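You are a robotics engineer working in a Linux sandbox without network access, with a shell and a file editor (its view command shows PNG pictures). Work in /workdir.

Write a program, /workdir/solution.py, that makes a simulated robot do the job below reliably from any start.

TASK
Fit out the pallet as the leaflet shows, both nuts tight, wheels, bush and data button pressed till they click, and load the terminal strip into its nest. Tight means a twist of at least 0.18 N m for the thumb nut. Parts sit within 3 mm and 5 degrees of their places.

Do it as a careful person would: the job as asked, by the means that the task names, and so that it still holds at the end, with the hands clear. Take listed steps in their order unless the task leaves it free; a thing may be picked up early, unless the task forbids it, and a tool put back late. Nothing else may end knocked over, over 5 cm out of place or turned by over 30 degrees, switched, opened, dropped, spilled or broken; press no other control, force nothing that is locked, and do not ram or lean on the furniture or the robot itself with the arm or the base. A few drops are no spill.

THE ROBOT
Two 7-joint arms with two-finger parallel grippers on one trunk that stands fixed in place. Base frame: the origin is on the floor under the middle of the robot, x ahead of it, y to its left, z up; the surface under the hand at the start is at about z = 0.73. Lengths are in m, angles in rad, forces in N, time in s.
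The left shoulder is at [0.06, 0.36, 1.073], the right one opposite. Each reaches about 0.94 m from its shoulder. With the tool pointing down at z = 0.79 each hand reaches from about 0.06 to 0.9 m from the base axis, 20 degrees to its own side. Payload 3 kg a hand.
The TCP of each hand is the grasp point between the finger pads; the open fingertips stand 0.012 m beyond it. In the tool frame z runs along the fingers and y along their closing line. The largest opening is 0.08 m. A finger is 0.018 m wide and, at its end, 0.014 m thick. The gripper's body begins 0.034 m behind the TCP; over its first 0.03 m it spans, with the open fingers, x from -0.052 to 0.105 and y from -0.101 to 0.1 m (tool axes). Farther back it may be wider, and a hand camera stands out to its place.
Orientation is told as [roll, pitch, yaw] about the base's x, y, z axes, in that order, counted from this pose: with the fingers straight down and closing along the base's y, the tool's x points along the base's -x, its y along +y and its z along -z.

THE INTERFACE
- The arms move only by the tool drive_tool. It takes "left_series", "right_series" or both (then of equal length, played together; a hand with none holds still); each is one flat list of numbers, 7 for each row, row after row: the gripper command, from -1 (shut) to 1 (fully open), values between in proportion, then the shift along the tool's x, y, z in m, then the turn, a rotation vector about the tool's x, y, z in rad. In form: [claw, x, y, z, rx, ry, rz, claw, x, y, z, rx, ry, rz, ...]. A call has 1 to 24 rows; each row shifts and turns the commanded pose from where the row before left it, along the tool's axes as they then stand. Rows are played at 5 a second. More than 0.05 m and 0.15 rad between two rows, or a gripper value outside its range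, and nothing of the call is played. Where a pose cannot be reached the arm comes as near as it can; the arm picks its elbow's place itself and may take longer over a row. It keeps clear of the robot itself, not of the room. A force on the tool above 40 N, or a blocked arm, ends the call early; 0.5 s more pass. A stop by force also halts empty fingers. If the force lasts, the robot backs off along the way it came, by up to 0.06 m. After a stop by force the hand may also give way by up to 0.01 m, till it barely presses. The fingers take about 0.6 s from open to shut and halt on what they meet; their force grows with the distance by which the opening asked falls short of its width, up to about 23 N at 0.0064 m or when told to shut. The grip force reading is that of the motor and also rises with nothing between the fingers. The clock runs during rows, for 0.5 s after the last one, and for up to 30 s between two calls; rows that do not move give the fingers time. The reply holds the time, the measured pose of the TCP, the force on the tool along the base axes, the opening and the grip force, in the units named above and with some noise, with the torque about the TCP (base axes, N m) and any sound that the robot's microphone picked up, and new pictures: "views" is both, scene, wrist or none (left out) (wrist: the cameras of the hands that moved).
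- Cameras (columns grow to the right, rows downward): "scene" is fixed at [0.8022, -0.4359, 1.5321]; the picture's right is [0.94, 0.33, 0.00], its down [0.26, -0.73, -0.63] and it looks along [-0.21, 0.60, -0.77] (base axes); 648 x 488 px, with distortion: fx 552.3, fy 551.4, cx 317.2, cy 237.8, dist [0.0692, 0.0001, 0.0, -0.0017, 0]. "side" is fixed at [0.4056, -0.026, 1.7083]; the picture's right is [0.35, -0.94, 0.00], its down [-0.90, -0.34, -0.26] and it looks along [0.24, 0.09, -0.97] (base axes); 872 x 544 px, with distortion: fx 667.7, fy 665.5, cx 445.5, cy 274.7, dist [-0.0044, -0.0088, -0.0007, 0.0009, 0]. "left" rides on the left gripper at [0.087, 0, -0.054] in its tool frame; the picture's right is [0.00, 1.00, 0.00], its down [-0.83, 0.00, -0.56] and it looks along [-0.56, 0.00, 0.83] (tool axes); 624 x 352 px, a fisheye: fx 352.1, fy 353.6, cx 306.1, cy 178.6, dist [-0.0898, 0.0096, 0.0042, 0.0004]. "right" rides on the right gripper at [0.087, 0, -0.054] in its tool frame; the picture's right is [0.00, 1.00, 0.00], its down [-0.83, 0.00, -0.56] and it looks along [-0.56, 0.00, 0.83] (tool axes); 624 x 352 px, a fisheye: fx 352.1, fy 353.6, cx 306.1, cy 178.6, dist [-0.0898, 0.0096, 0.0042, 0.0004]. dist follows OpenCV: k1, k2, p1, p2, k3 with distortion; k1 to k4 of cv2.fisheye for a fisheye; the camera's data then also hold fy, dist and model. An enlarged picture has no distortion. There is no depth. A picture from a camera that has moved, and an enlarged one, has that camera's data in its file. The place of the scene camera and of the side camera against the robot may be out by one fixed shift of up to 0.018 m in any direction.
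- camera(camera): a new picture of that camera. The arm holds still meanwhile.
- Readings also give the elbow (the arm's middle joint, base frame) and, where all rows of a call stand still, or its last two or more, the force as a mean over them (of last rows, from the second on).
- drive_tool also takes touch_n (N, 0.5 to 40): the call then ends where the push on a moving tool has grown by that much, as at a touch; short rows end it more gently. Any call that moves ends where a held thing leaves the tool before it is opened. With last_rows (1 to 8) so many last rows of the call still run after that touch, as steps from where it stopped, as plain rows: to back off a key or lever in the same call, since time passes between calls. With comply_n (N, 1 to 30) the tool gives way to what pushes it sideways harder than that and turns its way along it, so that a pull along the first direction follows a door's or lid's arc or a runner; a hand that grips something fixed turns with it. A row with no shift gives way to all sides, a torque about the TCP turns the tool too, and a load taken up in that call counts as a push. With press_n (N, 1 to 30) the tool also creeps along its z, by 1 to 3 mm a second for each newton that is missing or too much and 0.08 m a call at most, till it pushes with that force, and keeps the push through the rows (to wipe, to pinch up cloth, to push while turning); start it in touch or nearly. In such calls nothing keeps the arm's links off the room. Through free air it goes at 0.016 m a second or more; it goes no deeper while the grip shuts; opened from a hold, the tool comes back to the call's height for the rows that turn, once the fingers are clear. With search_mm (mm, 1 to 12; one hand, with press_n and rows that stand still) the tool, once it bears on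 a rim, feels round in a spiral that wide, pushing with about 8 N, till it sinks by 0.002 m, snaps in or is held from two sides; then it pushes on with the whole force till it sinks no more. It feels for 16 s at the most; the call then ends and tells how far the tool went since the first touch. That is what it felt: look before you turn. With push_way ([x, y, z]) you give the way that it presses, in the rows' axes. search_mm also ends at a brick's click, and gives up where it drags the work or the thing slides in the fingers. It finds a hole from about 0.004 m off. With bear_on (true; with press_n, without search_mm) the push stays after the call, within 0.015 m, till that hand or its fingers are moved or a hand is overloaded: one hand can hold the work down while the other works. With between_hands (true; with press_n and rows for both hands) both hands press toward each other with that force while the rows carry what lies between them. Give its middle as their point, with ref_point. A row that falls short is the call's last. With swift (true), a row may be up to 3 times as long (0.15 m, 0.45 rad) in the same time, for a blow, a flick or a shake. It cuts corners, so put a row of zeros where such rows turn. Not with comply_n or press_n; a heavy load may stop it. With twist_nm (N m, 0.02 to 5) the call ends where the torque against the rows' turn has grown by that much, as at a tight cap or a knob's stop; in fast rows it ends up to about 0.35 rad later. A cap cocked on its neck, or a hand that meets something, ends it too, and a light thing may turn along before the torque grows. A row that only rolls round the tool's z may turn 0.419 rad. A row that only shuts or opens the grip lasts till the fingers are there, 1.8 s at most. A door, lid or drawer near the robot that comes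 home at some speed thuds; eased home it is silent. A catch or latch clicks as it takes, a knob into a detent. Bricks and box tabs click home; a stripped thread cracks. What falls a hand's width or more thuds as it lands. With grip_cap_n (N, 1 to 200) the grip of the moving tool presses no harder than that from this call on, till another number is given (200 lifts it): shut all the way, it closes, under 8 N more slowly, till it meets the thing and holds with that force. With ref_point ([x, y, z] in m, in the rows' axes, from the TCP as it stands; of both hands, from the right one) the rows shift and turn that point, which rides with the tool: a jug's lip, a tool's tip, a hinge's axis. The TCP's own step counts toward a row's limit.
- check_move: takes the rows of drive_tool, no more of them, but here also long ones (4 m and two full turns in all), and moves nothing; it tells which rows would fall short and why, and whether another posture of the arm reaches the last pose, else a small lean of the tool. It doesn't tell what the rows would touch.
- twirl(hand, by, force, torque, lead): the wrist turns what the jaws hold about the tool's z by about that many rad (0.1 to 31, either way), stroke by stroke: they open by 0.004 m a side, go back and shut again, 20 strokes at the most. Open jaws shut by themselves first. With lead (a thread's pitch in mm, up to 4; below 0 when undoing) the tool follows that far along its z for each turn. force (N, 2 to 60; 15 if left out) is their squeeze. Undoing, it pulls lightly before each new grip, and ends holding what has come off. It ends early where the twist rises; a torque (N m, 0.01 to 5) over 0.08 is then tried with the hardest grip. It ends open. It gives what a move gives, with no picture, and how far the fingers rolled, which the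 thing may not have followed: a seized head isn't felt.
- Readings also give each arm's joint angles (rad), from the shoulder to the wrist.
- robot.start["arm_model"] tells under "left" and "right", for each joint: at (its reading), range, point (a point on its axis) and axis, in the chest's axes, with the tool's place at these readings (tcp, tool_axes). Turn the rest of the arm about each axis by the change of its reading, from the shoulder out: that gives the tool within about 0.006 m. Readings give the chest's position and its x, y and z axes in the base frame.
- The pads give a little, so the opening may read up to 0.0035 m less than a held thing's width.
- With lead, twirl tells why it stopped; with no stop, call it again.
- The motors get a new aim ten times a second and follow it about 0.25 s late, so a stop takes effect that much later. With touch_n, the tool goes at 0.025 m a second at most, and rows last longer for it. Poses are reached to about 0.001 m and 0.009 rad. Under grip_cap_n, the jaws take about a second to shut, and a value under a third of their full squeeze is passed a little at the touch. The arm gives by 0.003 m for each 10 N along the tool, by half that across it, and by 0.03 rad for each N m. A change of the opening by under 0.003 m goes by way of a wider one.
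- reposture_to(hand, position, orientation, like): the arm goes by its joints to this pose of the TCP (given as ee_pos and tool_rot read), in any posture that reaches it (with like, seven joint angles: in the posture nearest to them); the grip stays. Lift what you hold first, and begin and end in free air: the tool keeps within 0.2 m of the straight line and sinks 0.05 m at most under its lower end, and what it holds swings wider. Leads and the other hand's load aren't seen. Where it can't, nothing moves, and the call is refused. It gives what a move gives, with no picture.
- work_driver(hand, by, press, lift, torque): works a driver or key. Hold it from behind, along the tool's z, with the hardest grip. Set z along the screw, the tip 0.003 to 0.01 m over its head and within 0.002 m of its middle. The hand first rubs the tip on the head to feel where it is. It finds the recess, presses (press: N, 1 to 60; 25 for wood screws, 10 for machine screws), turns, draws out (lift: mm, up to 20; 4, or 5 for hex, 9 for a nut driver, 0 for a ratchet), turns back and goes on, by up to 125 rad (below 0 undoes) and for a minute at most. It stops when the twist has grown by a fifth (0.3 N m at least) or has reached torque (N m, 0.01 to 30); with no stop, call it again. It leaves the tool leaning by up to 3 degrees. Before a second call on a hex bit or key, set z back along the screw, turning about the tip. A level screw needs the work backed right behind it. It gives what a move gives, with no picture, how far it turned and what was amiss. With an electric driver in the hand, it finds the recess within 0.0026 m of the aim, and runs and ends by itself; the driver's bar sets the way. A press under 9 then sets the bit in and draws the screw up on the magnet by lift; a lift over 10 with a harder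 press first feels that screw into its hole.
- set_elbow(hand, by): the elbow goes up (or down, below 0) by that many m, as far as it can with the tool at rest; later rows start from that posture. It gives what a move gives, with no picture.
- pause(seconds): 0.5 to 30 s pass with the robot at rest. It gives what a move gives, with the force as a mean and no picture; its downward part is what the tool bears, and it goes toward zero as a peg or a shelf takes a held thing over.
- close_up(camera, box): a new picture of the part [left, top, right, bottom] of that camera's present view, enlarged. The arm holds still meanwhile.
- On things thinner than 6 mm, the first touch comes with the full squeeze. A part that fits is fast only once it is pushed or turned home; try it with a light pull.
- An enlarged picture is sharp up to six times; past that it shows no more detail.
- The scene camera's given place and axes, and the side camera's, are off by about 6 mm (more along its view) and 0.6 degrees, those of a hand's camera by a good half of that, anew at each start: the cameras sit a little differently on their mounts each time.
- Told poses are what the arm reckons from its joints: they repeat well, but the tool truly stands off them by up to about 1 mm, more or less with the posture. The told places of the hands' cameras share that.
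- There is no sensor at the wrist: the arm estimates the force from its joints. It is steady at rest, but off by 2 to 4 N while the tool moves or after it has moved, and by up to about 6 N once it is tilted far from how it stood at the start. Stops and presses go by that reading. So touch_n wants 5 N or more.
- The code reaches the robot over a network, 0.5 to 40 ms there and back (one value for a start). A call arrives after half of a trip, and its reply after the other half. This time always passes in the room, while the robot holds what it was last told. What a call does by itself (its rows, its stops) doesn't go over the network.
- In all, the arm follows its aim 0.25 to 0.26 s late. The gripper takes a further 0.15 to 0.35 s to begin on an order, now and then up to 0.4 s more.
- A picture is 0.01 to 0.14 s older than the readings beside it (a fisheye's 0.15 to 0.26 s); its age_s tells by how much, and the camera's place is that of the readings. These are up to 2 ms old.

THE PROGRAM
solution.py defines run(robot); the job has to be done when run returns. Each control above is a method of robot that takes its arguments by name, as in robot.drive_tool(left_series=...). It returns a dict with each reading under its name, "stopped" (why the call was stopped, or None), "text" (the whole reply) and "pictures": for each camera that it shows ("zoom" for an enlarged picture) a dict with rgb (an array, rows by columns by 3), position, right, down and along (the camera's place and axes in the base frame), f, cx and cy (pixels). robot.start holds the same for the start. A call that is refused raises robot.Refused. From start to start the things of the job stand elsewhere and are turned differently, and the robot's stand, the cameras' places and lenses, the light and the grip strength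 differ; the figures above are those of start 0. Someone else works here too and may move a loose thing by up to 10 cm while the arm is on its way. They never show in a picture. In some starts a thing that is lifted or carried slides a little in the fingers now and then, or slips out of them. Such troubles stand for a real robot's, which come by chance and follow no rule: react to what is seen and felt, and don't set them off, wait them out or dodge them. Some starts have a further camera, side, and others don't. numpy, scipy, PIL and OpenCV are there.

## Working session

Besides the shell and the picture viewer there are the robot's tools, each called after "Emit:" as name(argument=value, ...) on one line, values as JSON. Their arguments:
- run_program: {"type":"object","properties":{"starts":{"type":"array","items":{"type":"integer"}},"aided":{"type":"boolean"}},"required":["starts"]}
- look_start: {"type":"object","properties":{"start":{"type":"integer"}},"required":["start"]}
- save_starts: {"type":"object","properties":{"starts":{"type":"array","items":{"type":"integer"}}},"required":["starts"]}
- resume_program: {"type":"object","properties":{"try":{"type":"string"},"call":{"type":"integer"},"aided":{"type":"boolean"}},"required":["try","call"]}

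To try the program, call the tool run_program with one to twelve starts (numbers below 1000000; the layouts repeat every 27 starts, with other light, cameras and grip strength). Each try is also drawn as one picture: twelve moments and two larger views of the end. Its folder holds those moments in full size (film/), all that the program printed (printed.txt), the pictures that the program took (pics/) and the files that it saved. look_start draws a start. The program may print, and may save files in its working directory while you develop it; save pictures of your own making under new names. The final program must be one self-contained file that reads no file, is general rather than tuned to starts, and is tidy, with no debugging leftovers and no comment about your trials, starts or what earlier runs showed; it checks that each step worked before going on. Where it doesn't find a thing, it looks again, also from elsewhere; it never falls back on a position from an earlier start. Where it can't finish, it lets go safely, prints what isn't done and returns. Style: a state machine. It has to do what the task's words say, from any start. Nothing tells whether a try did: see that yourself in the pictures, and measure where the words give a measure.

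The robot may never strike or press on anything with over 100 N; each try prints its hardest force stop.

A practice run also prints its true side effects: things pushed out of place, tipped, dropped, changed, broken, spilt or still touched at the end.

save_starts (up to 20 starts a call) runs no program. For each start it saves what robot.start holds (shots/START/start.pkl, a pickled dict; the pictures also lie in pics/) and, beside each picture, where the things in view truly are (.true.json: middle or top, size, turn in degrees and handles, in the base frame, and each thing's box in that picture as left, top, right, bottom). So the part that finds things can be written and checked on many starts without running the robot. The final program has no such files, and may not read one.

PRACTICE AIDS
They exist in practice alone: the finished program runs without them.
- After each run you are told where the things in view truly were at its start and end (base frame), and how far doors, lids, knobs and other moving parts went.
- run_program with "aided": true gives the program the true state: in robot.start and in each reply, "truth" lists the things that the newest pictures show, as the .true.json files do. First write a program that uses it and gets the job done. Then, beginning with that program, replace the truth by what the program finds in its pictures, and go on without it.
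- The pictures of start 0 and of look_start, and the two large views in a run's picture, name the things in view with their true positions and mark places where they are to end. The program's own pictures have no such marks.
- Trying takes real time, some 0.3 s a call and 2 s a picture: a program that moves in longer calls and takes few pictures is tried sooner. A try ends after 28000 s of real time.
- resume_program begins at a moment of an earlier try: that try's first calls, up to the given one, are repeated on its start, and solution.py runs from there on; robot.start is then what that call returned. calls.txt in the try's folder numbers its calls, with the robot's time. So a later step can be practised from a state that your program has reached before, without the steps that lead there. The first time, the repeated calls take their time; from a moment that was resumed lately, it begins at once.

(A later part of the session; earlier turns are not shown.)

```bash
cd /workdir && ls && wc -l src/* && cat mk.py && cat t17.py && cat t18.py
```

```text
__pycache__
ba.py
built.py
ck.py
dev.py
drop.py
ds.py
e1.py
e2.py
e3.py
e4.py
e5.py
e6.py
ed.py
id.pkl
ik.py
lg.py
lib0.py
m1.txt
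m2.txt
mk.py
mock.py
mos.py
pics
pp.py
rp.py
runs
sh.py
shots
sol_024.py
solution.py
src
src_024
src_026
src_031
src_032
src_034
st.py
start0
t1.py
t10.py
t10b.py
t11.py
t12.py
t13.py
t14.py
t15.py
t16.py
t17.py
t18.py
t19.py
t2.py
t20.py
t21.py
t22.py
t23.py
t24.py
t25.py
t26.py
t3.py
t4.py
t5.py
t6.py
t7.py
t8.py
t9.py
tab.py
tail.py
tri.py
v
xl.py
   111 src/a_geometry.py
   258 src/b_shapes.py
   206 src/c_vision.py
   278 src/d_arm.py
   180 src/e_bench.py
   311 src/f_finding.py
   405 src/g_planning.py
   592 src/h_job.py
  2341 total
"""builds solution.py: mk.py [final]"""
import dev,sys
src=dev.load('z')
if 'final' not in sys.argv: src+=open('/workdir/tail.py').read()
if 'drop' in sys.argv: src+=open('/workdir/drop.py').read()
compile(src,'solution.py','exec'); open('/workdir/solution.py','w').write(src)
"""re-runs identify on recorded close-ups, and compares with the old result (and the truth where aided)"""
from rp import *
from multiprocessing import Pool
def truth_near(snap,kind,p):
    T=[np.array(t.get('middle') or t.get('centre')) for t in snap['truth'] if kind.name.split()[-1] in t['name']]
    H=np.vstack(kind.shape.hulls()); c=apply(p,(H.max(0)+H.min(0))/2)
    return min([np.linalg.norm(t-c)*1e3 for t in T],default=-1)
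def one(job):
    run,s,only=job; out=[]; R=records(run,s); seen=set()
    for i,(name,snap,args,res) in enumerate(R):
        if name!='identify' or (i+1<len(R) and R[i+1][0]=='look_again'): continue
        kind=KIND[args[0][1]]; spot=args[1][1]; old,os=res[1][0][1],res[1][1][1]
        if only and kind.name.split()[-1] not in only: continue
        arms,b=world(snap); v=view_at(run,s,snap['pics'],arms,b.fixed_things())
        eye=apply(inverse(b.board),v.eye); thorough=eye[2]<.33
        key=(kind.name,*np.round(spot[:2,3]*50),*np.round(eye*20))
        if key in seen or spot[1,3]<b.board[1,3]-.395 or (kind.colour in PALE and spot[0,3]<b.board[0,3]-.16): continue
        seen.add(key); known=[p for p in b.loose if p.score>.8 and distance(p.pose,old)>.02]
        t=time.time(); w,sc=identify(kind,spot,v,b.ground(known),thorough); t=time.time()-t
        out.append((run,s,snap['pics'],kind.name,thorough,os,sc,truth_near(snap,kind,old),truth_near(snap,kind,w),old,w,t))
    return out
if __name__=='__main__':
    cv2.setNumThreads(1)
    starts=[int(d.split('start')[1]) for d in glob.glob(f'runs/{sys.argv[1]}_start*')]
    with Pool(2) as p: O=sum(p.map(one,[(sys.argv[1],s,sys.argv[2:]) for s in starts],1),[])
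    pickle.dump(O,open('id.pkl','wb'))
from rp import *
O=pickle.load(open('id.pkl','rb')); print(len(O),'time',sum(o[-1] for o in O))
for tag,si,ei in (('old',5,7),('new',6,8)):
    acc=[o for o in O if o[si]>=(.7 if o[3]=='dowel' and tag=='new' else .55)]
    print(tag,'accepted',len(acc),'within 4mm',sum(0<=o[ei]<4 for o in acc),'4-10',sum(4<=o[ei]<10 for o in acc),'wrong',sum(o[ei]>=10 for o in acc),'sure&right',sum(o[si]>.8 and o[ei]<4 for o in acc))
for o in O:
    a0=o[5]>=.55; a1=o[6]>=(.7 if o[3]=='dowel' else .55)
    if (a1 and o[8]>=4) or (a0 and o[7]<4 and (not a1 or o[6]<o[5]-.12)) or (a1 and not (a0 and o[7]<4)):
        print(o[1],f'p{o[2]}',o[3][-6:],'T' if o[4] else '',f'old {o[5]:.2f} e{o[7]:.0f} t{angle_between(o[9][:3,2],UP)/DEG:.0f} | new {o[6]:.2f} e{o[8]:.0f}',P(o[10]),f'{o[-1]:.0f}s')
```

```bash
cd /workdir && cat src/f_finding.py
```

```text
# ---------------------------------------------------------------- finding things

# Log brightness, log red/green and log blue/green, each less that of the kit's green board.
PALETTE = {"board": (0, 0, 0), "table": (0.25, 0.15, 0.13), "grey": (0.45, 0.26, 0.05),
           "black": (-0.6, 0.18, 0.25), "yellow": (0.1, 0.44, -0.55), "orange": (0.1, 0.8, -0.3),
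           "red": (0, 0.9, 0.12), "blue": (0.1, -0.03, 0.36)}
BOARD_TONE = np.float32([4.45, -0.25, -0.03])
PALE = ("grey", "white")
RECOGNISED, PLAIN_RECOGNISED = 0.55, 0.65  # the latter for a part that is little more than two lines


def colours_of(tone):
    """For each name of the palette, where that is the nearest colour."""
    apart = [(((tone - np.float32(entry)) * np.float32([0.22, 1, 1])) ** 2).sum(-1) for entry in PALETTE.values()]
    nearest = np.argmin(apart, 0)
    return {name: nearest == index for index, name in enumerate(PALETTE)}


def largest_patch(mask):
    """Its cells."""
    count, labels, stats, _ = cv2.connectedComponentsWithStats(mask)
    return np.argwhere(labels == 1 + (stats[1:, cv2.CC_STAT_AREA].argmax() if count > 1 else 0))


class Plan:
    """A picture redrawn on a level as seen from straight above, and sorted into colours."""

    def __init__(self, view, middle, half, cell, board_tone=None):
        self.view, self.cell = view, cell
        self.corner = middle - np.array([*half, 0])
        counts = (2 * np.array(half) / cell).astype(int)
        self.points = self.point(np.stack(np.indices(counts), -1))
        pixels = view.project(self.points.reshape(-1, 3)).reshape(*counts, 2).astype(np.float32)
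        self.shown = ((pixels > 1) & (pixels < view.size - 2)).all(-1)
        self.open = self.shown.copy()
        for shape, where in view.screens:
            self.cover(shape, where, 10 * MM)
        red, green, blue = cv2.split(cv2.remap(view.log, pixels, None, cv2.INTER_LINEAR))
        tone = np.stack([(red + green + blue) / 3, red - green, blue - green], -1)
        if board_tone is None:
            on_board = colours_of(tone - BOARD_TONE)["board"] & self.open
            board_tone = np.median(tone[on_board], 0) if on_board.sum() > 2000 else BOARD_TONE
        self.board_tone = board_tone
        self.colours = colours_of(tone - board_tone)
        light = np.clip((tone[..., 0] - board_tone[0]) * self.open * 100 + 100, 0, 255).astype(np.uint8)
        around = cv2.medianBlur(light, 2 * round(30 * MM / cell) + 1)
        self.colours["white"] = self.colours["grey"] & (light > around.astype(int) + 12)
        self.taken = np.zeros_like(self.open)  # by known parts, on which only a large one can lie

    def point(self, cells):
        return self.corner + np.concatenate([cells, np.zeros_like(cells[..., :1])], -1) * self.cell

    def disc(self, radius):
        return cv2.getStructuringElement(cv2.MORPH_ELLIPSE, (2 * round(radius / self.cell) + 1,) * 2)

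    def outline(self, shape, where, margin=0.0):
        """Where a thing appears on the plan."""
        mask, eye = np.zeros(self.points.shape[:2], np.uint8), self.view.eye
        for hull in shape.hulls():
            rays = unit(apply(where, hull) - eye)
            points = eye + rays * (self.corner[2] - eye[2]) / np.minimum(rays[:, 2:], -0.05)
            cells = ((points - self.corner)[:, 1::-1] / self.cell).round().astype(np.int32)
            cv2.fillConvexPoly(mask, cv2.convexHull(cells), 1)
        return cv2.dilate(mask, self.disc(margin)) > 0

    def cover(self, shape, where, margin=3 * MM):
        """Leaves a known thing out of all further search."""
        self.open &= ~self.outline(shape, where, margin)

    def smoothed(self, mask, gaps, specks):
        """The mask without gaps and specks of those radii."""
        mask = cv2.morphologyEx(mask.astype(np.uint8), cv2.MORPH_CLOSE, self.disc(gaps))
        return cv2.morphologyEx(mask, cv2.MORPH_OPEN, self.disc(specks))

    def rectangle(self, mask):
        """The level pose, long side along y, and the size of the largest patch."""
        cells = largest_patch(mask)
        if not len(cells):
            return None, np.zeros(2)
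        middle, size, angle = cv2.minAreaRect(cells.astype(np.float32))
        yaw = wrap(2 * (angle + 90 * (size[0] > size[1])) * DEG) / 2
        return pose(self.point(np.array(middle)), about_z(yaw)), np.sort(size) * self.cell

    def best_spot(self, kind):
        """The level pose where the plan looks most like that kind of part, or None."""
        mask = (self.colours[kind.colour] & self.open & (kind.large | ~self.taken)).astype(np.uint8)
        if kind.spins == ROUND:
            radius = kind.width * MM / 2
            inner, outer, hole = self.disc(0.8 * radius), self.disc(1.5 * radius), self.disc(0.4 * radius)
            inner, rim, hole = (np.pad(part, (len(outer) - len(part)) // 2) for part in (inner, self.disc(1.15 * radius), hole))
            kernel = (inner - hole) / (inner - hole).sum() - (outer - rim) / (outer - rim).sum() * 0.8
            share = cv2.GaussianBlur(cv2.filter2D(mask.astype(np.float32), -1, kernel), (0, 0), 1.5 * MM / self.cell)
            return pose(self.points.reshape(-1, 3)[share.argmax()]) if share.max() > 0.42 else None
        return self.rectangle(self.smoothed(mask, 4 * MM, max(kind.width, 10) * MM / 3))[0]

    def spots(self, kind):
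        """Such poses, one after the other."""
        while (spot := self.best_spot(kind)) is not None:
            yield spot
            self.colours[kind.colour] &= ~self.outline(kind.shape, spot, 2 * MM)


def stray_spots(view, pallet):
    """Places where the plate shows edges that belong to nothing known; a pale part on it stands out by no more."""
    def widened(mask, by):
        return cv2.dilate(mask.astype(np.uint8), cv2.getStructuringElement(cv2.MORPH_ELLIPSE, (2 * by + 1,) * 2)) > 0

    half = np.array(PLATE_HALF)
    cells = np.stack(np.indices(2 * half + 1), -1)
    points = apply(pallet, np.concatenate([cells - half, np.ones_like(cells[..., :1])], -1) * MM)
    hidden = ~view.shows(points.reshape(-1, 3)).reshape(cells.shape[:2])
    rims = np.zeros_like(hidden)
    rims[tuple((PALLET.edges[PALLET.edges[:, 0, 2] == 0, 0, :2] / MM + half).round().astype(int).T)] = True
    pixels = view.project(points.reshape(-1, 3)).reshape(cells.shape).astype(np.float32)
    strength = cv2.remap(np.float32(view.edge_map(2).max(0)), pixels, None, cv2.INTER_LINEAR)
    stray = (strength > 0.6) & ~widened(hidden, 6) & ~widened(rims, 5)
    count, labels = cv2.connectedComponents(widened(stray, 4).astype(np.uint8))
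    patches = sorted((points[stray & (labels == label)] for label in range(1, count)), key=len, reverse=True)
    return [pose((patch.min(0) + patch.max(0)) / 2) for patch in patches[:2] if len(patch) > 30]


def find_board(view):
    plan = Plan(view, np.array([0.75, 0.05, BOARD_TOP]), (0.3, 0.6), 2 * MM)
    where, size = plan.rectangle(plan.smoothed(plan.colours["board"] & plan.open, 0, 3 * MM))
    if np.abs(size - 2 * MM * np.array(BOARD_HALF)).max() > 25 * MM:
        return None
    return fit_level(BOARD, where, view, (15, 2), (12, 8, 5, 3))[0]


def find_pallet(view, board):
    """The pallet as a grey plate or, with parts on it, as the large patch that is not the board."""
    plan = Plan(view, raised(board, PLATE_THICKNESS * MM)[:3, 3], (0.2, 0.33), 2 * MM)
    for mask in (plan.colours["grey"], ~plan.colours["board"]):
        where, size = plan.rectangle(plan.smoothed(mask & plan.open & plan.outline(BOARD_SLAB, board), 2 * MM, 20 * MM))
        if np.abs(size - 2 * MM * np.array(PLATE_HALF)).max() < 20 * MM:
            return fit_level(PALLET, where, view, (10, 4), (10, 6, 4, 2.5))[0]
    return None


def find_leaflet(view, board):
    """The leaflet behind the board: first along the board's edge by its white, then by its outline."""
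    behind = board @ pose((BOARD_HALF[0] * MM + 8 * MM, 0, -BOARD_THICKNESS * MM))
    board_tone = Plan(view, board[:3, 3], (0.12, 0.3), 3 * MM).board_tone
    plan = Plan(view, apply(behind, [0.03, 0, 0.035]), (0.008, 0.4), 2 * MM, board_tone)
    votes = ((1.0 * ~(plan.colours["table"] | plan.colours["board"]) - 0.5) * plan.open).sum(0)
    best = np.convolve(votes, np.ones(LEAFLET_HALF_WIDTH + 1), "same").argmax()
    start = shifted(behind, [0, plan.points[0, best, 1] - behind[1, 3], 0])
    return fit_level(LEAFLET, start, view, (9, 1.5), (12, 8, 5, 3))[0]


def tilted(rings):
    """Rotations that tilt the z axis by each (degrees, count) in so many directions."""
    return [about_z(2 * math.pi * index / count) @ about_x(tilt * DEG) for tilt, count in rings for index in range(count)]


def postures(kind, heading):
    """The ways that a part commonly lies. heading is its long side's turn."""
    if kind.spins == ROUND:
        return tilted(((0, 1), (20, 8), (38, 10), (56, 12), (90, 18), (180, 1)))
    if kind is FLAG:
        return [about_z(heading + yaw * DEG) @ about_y(tilt * DEG)
                for tilt, yaws in ((0, (0, 90)), (90, range(0, 180, 15))) for yaw in yaws]
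    tilts = (np.eye(3), about_x(8 * DEG), about_x(-8 * DEG), about_y(15 * DEG), about_y(-15 * DEG),
             about_y(90 * DEG), about_y(180 * DEG))
    return [about_z(heading + yaw) @ tilt for tilt in tilts for yaw in (0, math.pi)]


ODD_TILTS = ((72, 16), (108, 16), (125, 12), (142, 10), (160, 8))
BLOCK_FLIPS = (np.eye(3), about_y(math.pi), about_z(math.pi), about_x(math.pi))


def outlined(kind, spot, view):
    """Poses in which a block would fill the patch of its colour near the spot; some of it may be hidden."""
    def placings(rotations):
        wanted = normals @ view.eye - np.abs(normals @ rotations) @ half
        weights = np.ones_like(wanted)
        for _ in range(5):
            weighted = normals.T * weights[:, None]
            middles = np.linalg.solve(weighted @ normals + 0.01 * np.eye(3), weighted @ wanted[..., None] + 0.01 * spot[:3, 3:])[..., 0]
            excess = (middles @ normals.T - wanted) / MM
            stress = np.where(excess > 0, 1, 3)
            weights = stress / (1 + (excess / 2) ** 2)
        return middles, (stress * np.log1p((excess / 2) ** 2)).sum(1)

    plan = Plan(view, spot[:3, 3], (1.4 * kind.radius + 0.02,) * 2, 0.6 * MM)
    patch = plan.point(largest_patch(plan.smoothed(plan.colours[kind.colour] & plan.shown, 2 * MM, kind.width * MM / 10)))
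    if not len(patch):
        return
    outward = np.array([about_z(angle * DEG)[:, 0] for angle in range(0, 360, 10)])
    normals = unit(np.cross(patch[(patch @ outward.T).argmax(0)] - view.eye, np.cross(UP, outward)))
    (_, middle, half), chance = kind.shape.solids[0], np.random.default_rng(0)
    rotations = Rotation.from_quat(chance.normal(size=(6000, 4))).as_matrix()
    costs = placings(rotations)[1]
    for _ in range(8):
        rough = rotations[costs.argmin()]
        costs[np.abs(np.einsum("nij,ij->nj", rotations, rough)).min(1) > math.cos(20 * DEG)] = np.inf
        near = Rotation.from_rotvec(chance.normal(0, 4 * DEG, (400, 3))).as_matrix() @ rough
        middles, fine = placings(near)
        for flip in BLOCK_FLIPS[:4 // kind.spins]:
            yield pose(middles[fine.argmin()], near[fine.argmin()] @ flip) @ pose(-middle)


def righted(kind, where):
    """The same pose, told with the part's z up where both ends are alike and a round part's x level."""
    if kind.reversible and where[2, 2] < 0:
        where = where @ END_OVER_END
    if kind.spins != ROUND:
        return where
    axis = where[:3, 2]
    bearing = math.atan2(axis[0], -axis[1]) if abs(axis[2]) < 0.9999 else 0.0
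    return pose(where[:3, 3], about_z(bearing) @ about_x(angle_between(axis, UP)))


def levelled(where):
    """The nearest pose that has one of its axes upright."""
    axis = where[:3, np.abs(where[2, :3]).argmax()]
    return pose(where[:3, 3], swing(axis, UP * np.sign(axis[2])) @ where[:3, :3])


def is_level(where, within):
    return np.linalg.norm(difference(levelled(where), where)[3:]) < within * DEG


def lowered(points, where, view, ground, margin):
    """The poses along the line of sight at which the points lie on the ground, widened by margin."""
    sight = (where[:3, 3] - view.eye) / (where[2, 3] - view.eye[2])
    shifts = np.outer(np.arange(TABLE_TOP, PLATE_TOP + 0.08, MM) - where[2, 3], sight)
    gaps = ground.gap(apply(where, points) + shifts[:, None], margin)
    firsts = np.flatnonzero(np.diff(gaps > 0, prepend=False) & (gaps > 0))
    return [shifted(where, shifts[first] - sight * min(gaps[first], MM)) for first in firsts] or [where]


def landings(shape, where, view, ground):
    """Where a part may lie along the line of sight: beside thin things, and on them."""
    return lowered(shape.skin, where, view, ground, -3), lowered(shape.cloud, where, view, ground, 0)


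def rests(shape, where, ground):
    """Whether a part would stay so: it touches the ground on all sides of its middle."""
    points = apply(where, shape.cloud)
    gaps = points[:, 2] - ground.under(points, 2)
    touching = points[gaps < np.clip(gaps.min(), 0, 3 * MM) + 2.5 * MM] - points.mean(0)
    sides = np.array([about_z(angle * DEG)[0] for angle in range(0, 360, 20)])
    return len(touching) > 0 and (touching @ sides.T).max(0).min() > -2.5 * MM


def credible(kind, where, score, view, ground):
    """The agreement, less for a pose that is mostly hidden, would not stay, or puts a part's telling side out of sight."""
    shape = kind.shape
    shown = len(view.edge_samples(shape, where)[0]) / len(shape.seen_edges(apply(inverse(where), view.eye))[0])
    score *= shown if kind is DOWEL else min(2 * shown, 1)
    return score - 0.25 * (not rests(shape, where, ground)) - 0.15 * (kind.large and where[2, 2] < -0.5)


def settle(kind, where, view, ground):
    """Refines the pose of a loose part, which lies level if it nearly does. Returns it and how credible it is."""
    def refined(start, slack, tilt):
        low, high = (min(each, key=lambda landing: distance(landing, start)) for each in landings(kind.shape, start, view, ground))
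        prior = low if start[2, 3] < low[2, 3] else high if start[2, 3] > high[2, 3] else start
        slack += distance(low, high) / MM / 3
        slacks = (max(slack, 3), max(slack, 3), slack, tilt, tilt, 10)
        found, score = fit(kind.shape, start if tilt > 1 else prior, [view], slacks, (1.5, 1, 0.6, 0.4), prior=prior)
        return found, credible(kind, found, score, view, ground)

    where, score = refined(where, 1.5, 10)
    on_flat = np.ptp(ground.under(apply(where, kind.shape.skin), 2)) < 2 * MM
    if is_level(where, 25 if on_flat else 10):
        level, level_score = refined(levelled(where), 0.4, 0.1)
        if level_score > score - (0.12 if on_flat else 0.05):
            where, score = level, level_score
    return righted(kind, where), score


def crossed(part, view):
    """The pose, near the line of sight on which a part was last seen, that best fits this view too."""
    sight = unit(part.pose[:3, 3] - part.view.eye)
    guesses = (fit(part.kind.shape, shifted(part.pose, depth * MM * sight), [view, part.view], (6, 6, 6, 15, 15, 15), (3, 2, 1.2, 0.7))
               for depth in range(-24, 25, 4))
    return max(guesses, key=lambda guess: guess[1])[0]


def identify(kind, spot, view, ground, thorough):
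    """How a part lies that the view shows near the spot: its pose, and how credible that is."""
    def merit(guess):
        where, score = guess
        return (score - 0.3) * math.sqrt(len(view.edge_samples(shape, where)[0])) * (1 + 0.08 * where[2, 2])

    def landed(rotations, reach):
        for rotation in rotations:
            tried = []
            for where in itertools.chain(*landings(shape, pose(spot[:3, 3], rotation), view, ground)):
                if all(distance(where, other) > 8 * MM for other in tried):
                    tried.append(where)
                    yield view.best_shift(shape, where, reach * MM)

    def best_from(starts, slack, reaches):
        likeliest = sorted((fit(shape, start, [view], slack, reaches) for start in starts), key=merit, reverse=True)[:8]
        return max((settle(kind, where, view, ground) for where, _ in likeliest), key=merit, default=(spot, 0))

    shape, large = kind.shape, kind.large
    plain = best_from(landed(postures(kind, yaw_of(spot)), 12 if large else 9), (4, 4, 4, 8, 8, 8),
                      (3, 2, 1, 0.6) if large else (1.5, 1, 0.6))
    if plain[1] > 0.75 or not (thorough or large):
        return plain
    if kind.spins == ROUND:
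        odd = best_from(landed(tilted(ODD_TILTS), 16), (6, 6, 4, 10, 10, 10), (2, 1.5, 1, 0.6))
    else:
        odd = best_from(outlined(kind, spot, view), (10, 10, 10, 10, 10, 10), (4, 2.5, 1.5, 1, 0.6))
    return odd if odd[1] > max(0.6, plain[1] + 0.1) else plain
```

```bash
cd /workdir && cat src/h_job.py
```

```text
# ---------------------------------------------------------------- looking round the table

# Where a hand's camera looks over the board from: its place in the board's frame.
FIRST_STATIONS = ((-0.21, 0.27, 0.36), (-0.21, 0, 0.36), (-0.21, -0.24, 0.36))
FURTHER_STATIONS = ((-0.2, -0.36, 0.27), (-0.2, -0.12, 0.27), (-0.2, 0.12, 0.27), (-0.2, 0.36, 0.27),
                    (-0.09, 0.3, 0.3), (-0.09, 0, 0.3), (-0.09, -0.3, 0.3))
SEARCH_ORDER = (NEST, STRIP, NUT, BUTTON, BUSH, WHEEL, FLAG, DOWEL)


def matched(kind, where, like):
    """Of all poses in which a part looks as it does in the first, the nearest to the second."""
    if kind.reversible and where[:3, 2] @ like[:3, 2] < 0:
        where = where @ END_OVER_END
    if kind.spins == ROUND:
        return pose(where[:3, 3], swing(like[:3, 2], where[:3, 2]) @ like[:3, :3])
    poses = spun(kind, [where])
    return poses[turn_between(poses, like).argmin()]


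def misfit(kind, where, like):
    """How far, and by what angle, a part is from a pose."""
    change = difference(matched(kind, where, like), like)
    return np.linalg.norm(change[:3]), np.linalg.norm(change[3:])


def seen_standing(kind, where, view, sunk=0.3):
    """The part that the view shows standing in a hole near that pose, give or take so many mm in height."""
    start = view.best_shift(kind.shape, where, 4 * MM)
    return Part(kind, *fit(kind.shape, start, [view], (3, 3, sunk, 1.5, 1.5, 3), (2, 1.5, 1, 0.6, 0.4), prior=where))


def look_again(arm, bench, part):
    """The part as the arm's camera now sees it near its known place."""
    kind, ground = part.kind, bench.ground(other for other in bench.loose if other is not part)
    view = arm.close_up(part.pose[:3, 3], kind.radius + 12 * MM, bench.near_things(part))
    if bench.in_holder(part):
        return seen_standing(kind, levelled(part.pose), view)
    starts = [part.pose, view.best_shift(kind.shape, part.pose, 6 * MM)] + ([crossed(part, view)] if part.view else [])
    guesses = [settle(kind, start, view, ground) for start in starts]
    if max(score for _, score in guesses) < 0.75:
        where, score = identify(kind, part.pose, view, ground, thorough=True)
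        guesses.append((where, score - 0.08))
    return Part(kind, *max(guesses, key=lambda guess: guess[1]), view)


def search_holders(arm, bench, overview):
    for kind, where in bench.holders():
        known = any(distance(where, part.pose) < 0.01 for part in bench.loose)
        if not known and kind in bench.missing() and overview.shows(apply(where, kind.shape.skin)).all():
            found = seen_standing(kind, where, arm.close_up(where[:3, 3], kind.radius + 12 * MM, bench.near_things()))
            if found.score >= RECOGNISED:
                bench.enter(found)


def search_table(arm, bench, overview, everywhere):
    """Takes a close look at whatever has the colour and size of a part that is needed."""
    middle, half = (0.04, 0.22) if everywhere else (0.015, 0.185)
    plan = Plan(overview, apply(bench.board, [middle, 0.055, 6 * MM]), (half, 0.45), MM)
    known = [part for part in bench.loose if part.score > 0.8 or bench.in_holder(part)]
    plan.cover(HOLDERS, bench.board)
    plan.cover(LEAFLET, bench.leaflet)
    for part in known + bench.fitted():
        if part.kind is not NEST or not everywhere:
            plan.taken |= plan.outline(part.kind.shape, part.pose, 3 * MM)
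    beyond_edge = apply(inverse(bench.board), plan.points)[..., 0] < -TABLE_AHEAD * MM
    for colour in PALE:
        plan.colours[colour] &= ~(beyond_edge | plan.outline(PALLET, bench.pallet, 3 * MM))
    ground = bench.ground(known)
    for kind in SEARCH_ORDER:
        unsure = len(bench.open_seats(kind)) - sum(part.kind is kind for part in known)
        if not unsure or kind in (DOWEL, FLAG) and not everywhere:
            continue
        spots = itertools.islice(plan.spots(kind), unsure + 2)
        if everywhere and kind.colour in PALE:
            plate = arm.close_up(bench.pallet[:3, 3], 0.11, bench.fixed_things() + placed(known))
            spots = itertools.chain(stray_spots(plate, bench.pallet), spots)
        for spot in spots:
            view = arm.close_up(spot[:3, 3], kind.radius + 12 * MM, bench.fixed_things())
            found = Part(kind, *identify(kind, spot, view, ground, thorough=everywhere), view)
            if found.score >= (PLAIN_RECOGNISED if kind is DOWEL else RECOGNISED):
                bench.enter(found)
                plan.taken |= plan.outline(kind.shape, found.pose, 3 * MM)
                unsure -= found.score > 0.8
            if not unsure or kind.large and found.score >= RECOGNISED:
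                break


def measure_pallet(arm, bench, point, load=()):
    """Takes a wide picture round the point, and refines the pallet's pose by it. Returns the view."""
    view = arm.close_up(point, 0.11, [*placed(bench.fitted()), *load])
    level = level_at(bench.pallet, PLATE_TOP)
    unmoved = fit(PALLET, level, [view], (0.4, 0.4, 0.15, 0.05, 0.05, 0.2), (2, 1.5, 1, 0.6, 0.4))
    moved = fit(PALLET, level, [view], (3, 3, 0.6, 0.1, 0.1, 1.5), (4, 2.5, 1.5, 1, 0.6, 0.4))
    where, score = moved if moved[1] > unmoved[1] + 0.1 else unmoved
    if score > 0.4:
        bench.pallet = where
    elif not load:
        raise Mishap("the pallet is not where it was")
    return view


def measure_seated(view, bench, seat, lift=0):
    """The part that the view shows in a seat, or so many mm short of it."""
    view.screens = view.screens[:1] + bench.near_things(seat)
    start = raised(seat.on(bench.pallet), lift * MM)
    return Part(seat.kind, *fit(seat.kind.shape, start, [view], (1, 1, 1.5, 2, 2, 2), (1.5, 1, 0.6, 0.4)))


def fell_into(view, bench, seat):
    """Whether the view shows a part in a seat that was left open."""
    parts = [(measure_seated(view, bench, seat, lift), lift) for lift in ((0, 2.5, 5) if seat.kind.clicks else (0,))]
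    return any(part.score > 0.65 and sits_right(Part(part.kind, raised(part.pose, -lift * MM)), bench, seat)
               for part, lift in parts)


def sits_right(part, bench, seat):
    shift, angle = misfit(part.kind, part.pose, seat.on(bench.pallet))
    return part.score > 0.45 and shift < 2.5 * MM and angle < 4.5 * DEG


def measure_held(arm, kind, held):
    """How a part sits in the fingers, in the tool's frame, given how it did; it may have swung or slid. None if unclear."""
    tool, pad = arm.pose, pose((0, 0, PAD_POINT * MM))
    view = arm.close_up((tool @ held)[:3, 3], kind.radius + 8 * MM)
    guesses = []
    for angle, slide in itertools.product(range(-36, 37, 6), (0, 2.5, 5, -2.5)):
        start = raised(tool @ pad @ pose(rotation=about_y(angle * DEG)) @ inverse(pad) @ held, -slide * MM)
        where, score = fit(kind.shape, start, [view], (1.5, 0.4, 0.5, 1, 4, 1), (2, 1.2, 0.7, 0.4), axes=tool[:3, :3])
        guesses.append((score - abs(angle) / 400 - abs(slide) / 60, where))
    score, where = max(guesses, key=lambda guess: guess[0])
    return inverse(tool) @ matched(kind, where, tool @ held) if score > 0.4 else None


# ---------------------------------------------------------------- the state machine

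class State(Enum):
    FIND_KIT = auto()
    CALIBRATE = auto()
    SURVEY = auto()
    CHOOSE = auto()
    PULL_PALLET = auto()
    APPROACH = auto()
    GRASP = auto()
    CARRY = auto()
    INSERT = auto()
    SET_DOWN = auto()
    DRAG = auto()
    CHECK = auto()
    PRESS = auto()
    TIGHTEN = auto()
    INSPECT = auto()
    RECOVER = auto()
    GIVE_UP = auto()
    FINISH = auto()
    END = auto()


MOST_MISHAPS, MOST_CHOICES = 15, 100
NUT_RUN = 6  # mm that a nut goes down its stud till it is tight
NUT_GRIP_HEIGHT = 0.0327
NUT_OPENING = (NUT.width + 2 * RELEASE_PLAY) * MM
NUT_STEP = [0, 0, 0.1 * MM, 0, 0, math.pi / 8]
LEAST_HALF_TURNS, MOST_HALF_TURNS = 13, 18
NUT_SQUEEZE = 28  # N; the fingers slip round a nut at 0.0115 N m for each N, so at 0.22 N m even with a weak grip


def is_held(arm, width):
    return -3.6 < arm.opening / MM - width < 1.5


def fingers_slip(arm):
    """Turns on in small steps. The fingers rise and fall over the nut's lobes only if it stands up to their twist."""
    openings = []
    for _ in range(13):
        arm.play(arm.own_rows([[0, 0, 0, 0, 0, 5 * DEG]]))
        openings.append(arm.opening)
    middle = (max(openings) + min(openings)) / 2
    sides = [opening > middle for opening in openings if abs(opening - middle) > 0.08 * MM]
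    return np.count_nonzero(np.diff(sides)) >= 3


class Job:
    """Each state is a method of the same name that does its step, checks it and returns the next state."""

    def __init__(self, robot):
        self.robot = robot
        self.readings = dict(robot.start, clicks=0)
        self.arms = [Arm(robot, hand, self.readings) for hand in HANDS]
        self.bench = Bench()
        self.planner = Planner(self.arms, self.bench)
        self.calibrated = self.approved = False
        self.move = None  # the move under way
        self.held = None  # its part's pose in the tool's frame, while it is held
        self.tries = 0    # of the present step
        self.choices = 0  # of a move, so far
        self.mishaps = []

    def run(self):
        state = State.FIND_KIT
        while state is not State.END:
            try:
                state = getattr(self, state.name.lower())()
            except (Mishap, self.robot.Refused) as trouble:
                print(f"{state.name}: {trouble}")
                self.mishaps.append(state)
                spare = MOST_MISHAPS + 2 - len(self.mishaps)
                state = State.RECOVER if spare > 0 else State.GIVE_UP if spare == 0 else State.END
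        undone = [seat.kind.name for seat in self.bench.seats if not seat.done] or ["the last check"]
        print("The pallet is fitted out." if self.approved else "Not done: " + ", ".join(undone))

    def fly(self, arm, goal, load=None):
        """Brings a hand over all things to the goal and to rest."""
        arm.follow(route(arm, goal, self.bench.terrain(), load), self.bench.wall)

    def park(self, arm):
        if distance(arm.aim, arm.home) > 0.02:
            self.fly(arm, arm.home)

    def travel(self, arm, goal, load=None):
        """Brings one hand to the goal, with the other one out of its way."""
        for other in self.arms:
            if other is not arm:
                self.park(other)
        self.fly(arm, goal, load)

    def look_from(self, eye, side):
        """Puts the camera of the hand on that side at a place. Returns the arm and what it sees."""
        arm = self.arms[0 if side >= 0 else 1]
        arm.set_opening(0.08)
        self.travel(arm, pose(eye - TOOL_DOWN @ arm.mount[:3, 3], TOOL_DOWN))
        return arm, arm.overview()

    def look_at_pallet(self, arm, turn_by):
        middle = self.bench.pallet[:3, 3]
        viewpoint = self.planner.viewpoint(arm, middle, 0.24, turn_by)
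        if viewpoint is None:
            raise Mishap(f"the {arm.hand} hand has no view of the pallet")
        arm.set_opening(0.08)
        self.travel(arm, viewpoint)
        return middle

    def find_kit(self):
        for eye in np.array([(0.5, 0.085, 1.14), (0.56, 0.085, 1.2), (0.5, -0.12, 1.2), (0.5, 0.28, 1.2)]):
            _, view = self.look_from(eye, eye[1])
            board = find_board(view)
            pallet = None if board is None else find_pallet(view, board)
            if pallet is not None:
                self.bench.board, self.bench.pallet, self.bench.leaflet = board, pallet, find_leaflet(view, board)
                return State.INSPECT if self.calibrated else State.CALIBRATE
        raise Mishap("the kit's board and the pallet are not to be seen")

    def calibrate(self):
        for arm in reversed(self.arms):
            views = [arm.close_up(self.look_at_pallet(arm, turn_by), 0.11) for turn_by in (0, -1, 1)]
            start, _ = fit_level(PALLET, level_at(self.bench.pallet, PLATE_TOP), views[0], (10, 3), (12, 8, 5, 3))
            correction, pallet = calibrate(views, PALLET, start)
            if agreement(PALLET, pallet, views) < 0.5:
                raise Mishap(f"the {arm.hand} camera's pictures of the pallet do not agree")
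            arm.correction, self.bench.pallet = correction, pallet
        self.calibrated = True
        return State.SURVEY

    def survey(self):
        bench = self.bench
        bench.loose = []
        for station in FIRST_STATIONS + FURTHER_STATIONS:
            arm, view = self.look_from(apply(bench.board, station), station[1])
            if station in FIRST_STATIONS:
                bench.board = fit_level(BOARD, bench.board, view, (5, 0.5), (8, 5, 3, 2))[0]
                bench.leaflet = fit_level(LEAFLET, bench.leaflet, view, (4, 0.5), (8, 5, 3))[0]
            search_holders(arm, bench, view)
            search_table(arm, bench, view, everywhere=station not in FIRST_STATIONS)
            if not bench.missing() and station not in FIRST_STATIONS[:-1]:
                return State.CHOOSE
        raise Mishap("not found: " + ", ".join(kind.name for kind in bench.missing()))

    def choose(self):
        bench, planner = self.bench, self.planner
        seat = next((seat for seat in bench.seats if not seat.done), None)
        if seat is None:
            return State.INSPECT
        if bench.unfinished():
            return State.TIGHTEN if bench.unfinished().kind is NUT else State.PRESS
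        if not any(other.filled for other in bench.seats) and planner.pallet_pull(0.016):
            lane = [(PALLET, shifted(bench.pallet, [-planner.pallet_pull(0.024), 0, 0]))]
            in_lane = [part for part in bench.loose
                       if Terrain(lane).under(apply(part.pose, part.kind.shape.skin), 12).max() > BOARD_TOP]
            if not in_lane:
                return State.PULL_PALLET
            moves = (planner.fetching(part, None, lane) or planner.freeing(part) for part in in_lane)
        else:
            pairs = planner.pairing(bench.parts(seat.kind), bench.open_seats(seat.kind))
            moves = (planner.fetching(part, seat) or planner.freeing(part) for part, seat in pairs)
        move = next(filter(None, moves), None)
        if move is None:
            raise Mishap(f"there is no way to go on with the {seat.kind.name}")
        self.move = move
        self.choices += 1
        if self.choices > MOST_CHOICES:
            return State.FINISH
        return State.DRAG if isinstance(move, Drag) else State.APPROACH

    def pull_pallet(self):
        """Both hands lift the pallet by its front posts and bring it within easy reach."""
        bench, pull = self.bench, self.planner.pallet_pull(0.024)
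        grips = [self.planner.post_grip(arm) for arm in self.arms]
        if any(grip is None for grip in grips):
            raise Mishap("the pallet's posts are out of reach")
        self.park(self.arms[1])
        for arm, grip in zip(self.arms, grips):
            arm.set_opening(0.024)
            self.fly(arm, raised(grip, 0.03))
            if arm.feel_to(grip, 9):
                raise Mishap("a finger met something beside the pallet's post")
        for arm in self.arms:
            arm.work_fingers(0)
            if not 4 * MM < arm.opening < 10 * MM:
                raise Mishap("a hand missed the pallet's post")
        for shift, step in ((5 * MM * UP, 2 * MM), ([-pull, 0, 0], 5 * MM), (-5 * MM * UP, 2 * MM)):
            move_together(self.arms, shift, step)
        bench.pallet = shifted(bench.pallet, [-pull, 0, 0])
        for arm in self.arms:
            arm.work_fingers(0.018)
        move_together(self.arms, 0.05 * UP, 0.02)
        measure_pallet(self.arms[0], bench, self.look_at_pallet(self.arms[0], 0))
        return State.CHOOSE

    def approach(self):
        move = self.move
        arm, part = move.arm, move.part
        arm.set_opening((move.grip.width + 2 * move.play) * MM)
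        self.travel(arm, raised(move.pick @ pose((0, 0, -0.025)), 0.025))
        seen = look_again(arm, self.bench, part)
        if seen.score < 0.45:
            raise Mishap(f"the {part.kind.name} is not where it was")
        shift, angle = misfit(part.kind, seen.pose, part.pose)
        move.pick = matched(part.kind, seen.pose, part.pose) @ inverse(part.pose) @ move.pick
        part.pose, part.view = seen.pose, seen.view
        if shift < 2.5 * MM and angle < 6 * DEG:
            return State.GRASP
        self.tries += 1
        if self.tries > 3:
            raise Mishap(f"the looks at the {part.kind.name} do not agree")
        return State.CHOOSE

    def grasp(self):
        move = self.move
        arm, kind = move.arm, move.part.kind
        self.tries = self.readings["clicks"] = 0
        arm.move(raised(move.pick, 0.022), settle=2)
        if arm.feel_to(move.pick, 9):
            self.planner.failed.append(move.pick)
            raise Mishap(f"a finger met something beside the {kind.name}")
        arm.work_fingers(0)
        if not is_held(arm, move.grip.width):
            raise Mishap(f"the fingers missed the {kind.name}")
        self.bench.loose.remove(move.part)
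        self.held = shifted(inverse(move.grip.tool), (inverse(arm.pose) @ move.pick)[:3, 3] * [1, 0, 1])
        arm.move(raised(arm.aim, 0.016), step=0.004)
        return State.CARRY

    def carry(self):
        """Brings the part over its target, and sees how the two lie to each other."""
        move, bench = self.move, self.bench
        arm, kind = move.arm, move.part.kind
        skin = apply(self.held, kind.shape.skin)
        self.travel(arm, raised(move.target, (kind.travel + 12) * MM) @ inverse(self.held), skin)
        if not is_held(arm, move.grip.width):
            raise Mishap(f"the {kind.name} slipped out of the fingers")
        held = measure_held(arm, kind, self.held)
        if held is None and move.seat:
            raise Mishap(f"the {kind.name} has shifted in the fingers")
        self.held = self.held if held is None else held
        if not move.seat:
            return State.SET_DOWN
        load = [(kind.shape, arm.pose @ self.held)]
        view = measure_pallet(arm, bench, move.target[:3, 3], load)
        target = move.seat.on(bench.pallet)
        if kind is STRIP:
            seat = next(seat for seat in bench.seats if seat.kind is NEST)
            view.screens = view.screens[:1] + load + placed(bench.fitted(seat))
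            nest, _ = fit(NEST.shape, seat.on(bench.pallet), [view], (0.7, 0.7, 0.2, 0.1, 0.1, 0.7), (1.2, 0.8, 0.5, 0.4))
            target = nest @ inverse(seat.on(bench.pallet)) @ target
        move.target = matched(kind, target, arm.pose @ self.held)
        goal = move.target @ inverse(self.held)
        if turn_between(goal[None], arm.aim)[0] > 7 * DEG and not self.planner.allows(arm, goal, move.grip.width):
            raise Mishap(f"the {kind.name} has swung too far in the fingers")
        return State.INSERT

    def insert(self):
        move = self.move
        arm, kind = move.arm, move.part.kind
        goal = move.target @ inverse(self.held)

        def short():
            return (arm.pose[2, 3] - goal[2, 3]) / MM

        def home():
            return self.readings["clicks"] > 0 if kind.clicks else short() < 2

        def stuck():
            return short() < 0.55 * kind.travel and not home()

        arm.move(raised(goal, (kind.travel + 4) * MM), settle=2)
        arm.push_down(goal[2, 3], 6)
        if not home() and not stuck():
            arm.feel_for_hole()
        for force in (12, 20) if kind.clicks else (12,):
            if stuck():
                arm.push_down(goal[2, 3], force)
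        if stuck() and not kind.clicks:
            arm.feel_for_hole()
        if home() or stuck() and kind.clicks:
            return self.leave_in_seat()
        arm.move(raised(arm.aim, (kind.travel + 5) * MM), step=0.005)
        self.tries += 1
        if self.tries > 2:
            self.planner.failed.append(move.target @ move.grip.tool)
            raise Mishap(f"the {kind.name} does not go home")
        return State.CARRY

    def leave_in_seat(self):
        seat = self.move.seat
        seat.fill(self.readings["clicks"] > 0)
        self.tries = 0
        self.let_go()
        return State.PRESS if seat.kind.clicks and not seat.done else State.CHECK

    def let_go(self):
        arm = self.move.arm
        arm.work_fingers((self.move.grip.width + 2 * RELEASE_PLAY) * MM)
        self.held = None
        arm.move(raised(arm.aim, 0.015), raised(arm.aim, 0.045), step=0.012, settle=3)

    def set_down(self):
        move = self.move
        arm, kind = move.arm, move.part.kind
        goal = matched(kind, move.target, arm.pose @ self.held) @ inverse(self.held)
        arm.move(raised(goal, 0.015))
        arm.push_down(goal[2, 3], 6)
        if self.bench.in_holder(Part(kind, move.target)) and arm.pose[2, 3] > goal[2, 3] + 3 * MM:
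            arm.feel_for_hole()
        self.let_go()
        part = Part(kind, righted(kind, levelled(move.target)))
        self.bench.loose.append(part)
        seen = look_again(arm, self.bench, part)
        if seen.score < 0.45:
            raise Mishap(f"the {kind.name} did not stay where it was put")
        part.pose, part.view = seen.pose, seen.view
        return State.CHOOSE

    def drag(self):
        """Slides a part that no grip gets at, bit by bit, and stops where it catches on something."""
        arm, start, shift = self.move.arm, self.move.start, self.move.shift
        arm.set_opening(0)
        self.travel(arm, raised(start, 0.02))
        self.planner.failed.append(start)
        if not arm.push_down(start[2, 3] - 6 * MM, 6):
            raise Mishap(f"the fingertips did not meet the {self.move.part.kind.name}")
        count = math.ceil(np.linalg.norm(shift) / (7 * MM))
        for _ in range(count):
            arm.play(arm.rows_to(shifted(arm.aim, shift / count), 2.5 * MM), press_n=7, push_way=arm.downward)
            if abs(arm.force @ unit(shift)) > 14:
                break
        arm.move(raised(arm.aim, 0.02), raised(arm.aim, 0.06), step=0.012, settle=2)
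        return State.INSPECT

    def check(self):
        bench, seat = self.bench, self.move.seat
        view = measure_pallet(self.move.arm, bench, seat.on(bench.pallet)[:3, 3])
        if not sits_right(measure_seated(view, bench, seat), bench, seat):
            raise Mishap(f"the {seat.kind.name} does not show in its seat")
        return State.CHOOSE

    def press(self):
        """Presses with the fingertips on a part that is in its seat but has not clicked."""
        seat = self.bench.unfinished()
        arm, goal = self.planner.pressing(seat)
        arm.set_opening(PRESS_OPENING * MM)
        self.travel(arm, raised(goal, 0.015))
        self.readings["clicks"] = 0
        for force in (12, 22):
            if not self.readings["clicks"]:
                arm.push_down(goal[2, 3], force)
        down = arm.pose[2, 3] < goal[2, 3] + 1.5 * MM
        arm.move(raised(goal, 0.04), step=0.012)
        seat.efforts += 1
        if not self.readings["clicks"] and not (down and seat.efforts > 1):
            raise Mishap(f"the {seat.kind.name} does not click")
        seat.done = True
        return State.CHOOSE

    def tighten(self):
        bench, seat = self.bench, self.bench.unfinished()
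        point = apply(bench.pallet, [*np.array(seat.at) * MM, NUT_GRIP_HEIGHT])
        arm = min(self.arms, key=lambda arm: np.linalg.norm(arm.shoulder - point))
        rotation = tool_rotation(arm.bearing(point) + arm.side * np.mean(arm.roll_range) + math.pi / 2)
        arm.set_opening(NUT_OPENING)
        self.travel(arm, raised(pose(point, rotation), 0.035))
        measure_pallet(arm, bench, point)
        start = pose(apply(bench.pallet, [*np.array(seat.at) * MM, NUT_GRIP_HEIGHT]), rotation)
        arm.move(raised(start, 0.02), settle=2)
        if arm.feel_to(start, 9):
            raise Mishap("a finger met something beside the thumb nut")
        slipped = any(self.half_turn(arm, start, seat) for _ in range(MOST_HALF_TURNS))
        arm.move(raised(start, 0.015), raised(start, 0.04), step=0.012, settle=3)
        nut = measure_seated(measure_pallet(arm, bench, point), bench, seat)
        if not sits_right(nut, bench, seat) or not slipped and nut.pose[2, 3] > seat.on(bench.pallet)[2, 3] + 0.4 * MM:
            raise Mishap("the thumb nut is not down on the nest")
        seat.done = True
        return State.CHOOSE

    @staticmethod
    def half_turn(arm, start, seat):
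        """Grips the nut, turns it, lets go and turns back. Returns whether it has proved tight."""
        seat.efforts += 1
        testing = seat.efforts >= LEAST_HALF_TURNS
        arm.set_opening(0)
        arm.play(arm.still(1) + arm.own_rows([NUT_STEP] * (5 if testing else 8)), grip_cap_n=NUT_SQUEEZE)
        seat.height = NUT.seated - NUT_RUN * min(seat.efforts / LEAST_HALF_TURNS, 1)
        gripped = is_held(arm, NUT.width)
        tight = gripped and testing and fingers_slip(arm)
        arm.set_opening(NUT_OPENING)
        arm.play(arm.still(1) + arm.rows_back(start))
        if not gripped:
            raise Mishap("the thumb nut is not in the fingers")
        return tight

    def inspect(self):
        """Looks the pallet over from several sides: the seat last worked on or, at the end, every seat.
        One that is empty from all sides is opened again, and an open one that its part has fallen into is filled."""
        bench = self.bench
        finished = all(seat.done for seat in bench.seats)
        last = self.move and self.move.seat
        doubtful = [seat for seat in bench.seats if seat.filled and (finished or seat is last or not seat.done)]
        for arm, turn_by in itertools.product(self.arms, (0, -1, 1)):
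            view = measure_pallet(arm, bench, self.look_at_pallet(arm, turn_by))
            doubtful = [seat for seat in doubtful if not sits_right(measure_seated(view, bench, seat), bench, seat)]
            if not doubtful:
                break
        for seat in bench.open_seats(self.move and self.move.part.kind):
            if fell_into(view, bench, seat):
                seat.fill(clicked=False)
        for seat in doubtful:
            seat.filled, seat.done, seat.height = False, False, seat.kind.seated
        self.approved = all(seat.done for seat in bench.seats)
        return State.FINISH if self.approved else State.SURVEY

    def recover(self):
        """Puts down what is still held, gets the hands clear, and takes stock."""
        self.planner.doubt += 0.5
        self.tries = 0
        if self.held is not None and self.move.seat and self.readings["clicks"]:
            return self.leave_in_seat()
        if self.held is not None and is_held(self.move.arm, self.move.grip.width):
            return self.put_aside()
        self.held = None
        for arm in self.arms:
            if arm.pose[2, 3] < PLATE_TOP + 0.06:
                arm.work_fingers(max(arm.opening + 6 * MM, (arm.claw + 1) * 0.04))
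                arm.move(raised(arm.aim, 0.05), step=0.012, settle=2)
        if self.approved or len(self.mishaps) >= MOST_MISHAPS:
            return State.FINISH
        return State.INSPECT if self.calibrated and self.mishaps[-1] is not State.INSPECT else State.FIND_KIT

    def put_aside(self):
        move, terrain = self.move, self.bench.terrain()
        for spots in self.planner.stopovers(move.part, ()):
            cost, target = self.planner.placing(move.arm, move.part.kind, move.grip, terrain, spots, move.arm.aim)
            if np.isfinite(cost):
                break
        else:
            target = move.pick @ inverse(move.grip.tool)
        move.target, move.seat = target, None
        return State.CARRY

    def give_up(self):
        """Lowers what is still held onto whatever is under it, and lets go only once it rests there."""
        if self.held is not None and self.move.arm.push_down(TABLE_TOP + 0.01, 6):
            self.let_go()
        return State.FINISH

    def finish(self):
        for arm in self.arms:
            self.park(arm)
        return State.END


def run(robot):
    Job(robot).run()
```

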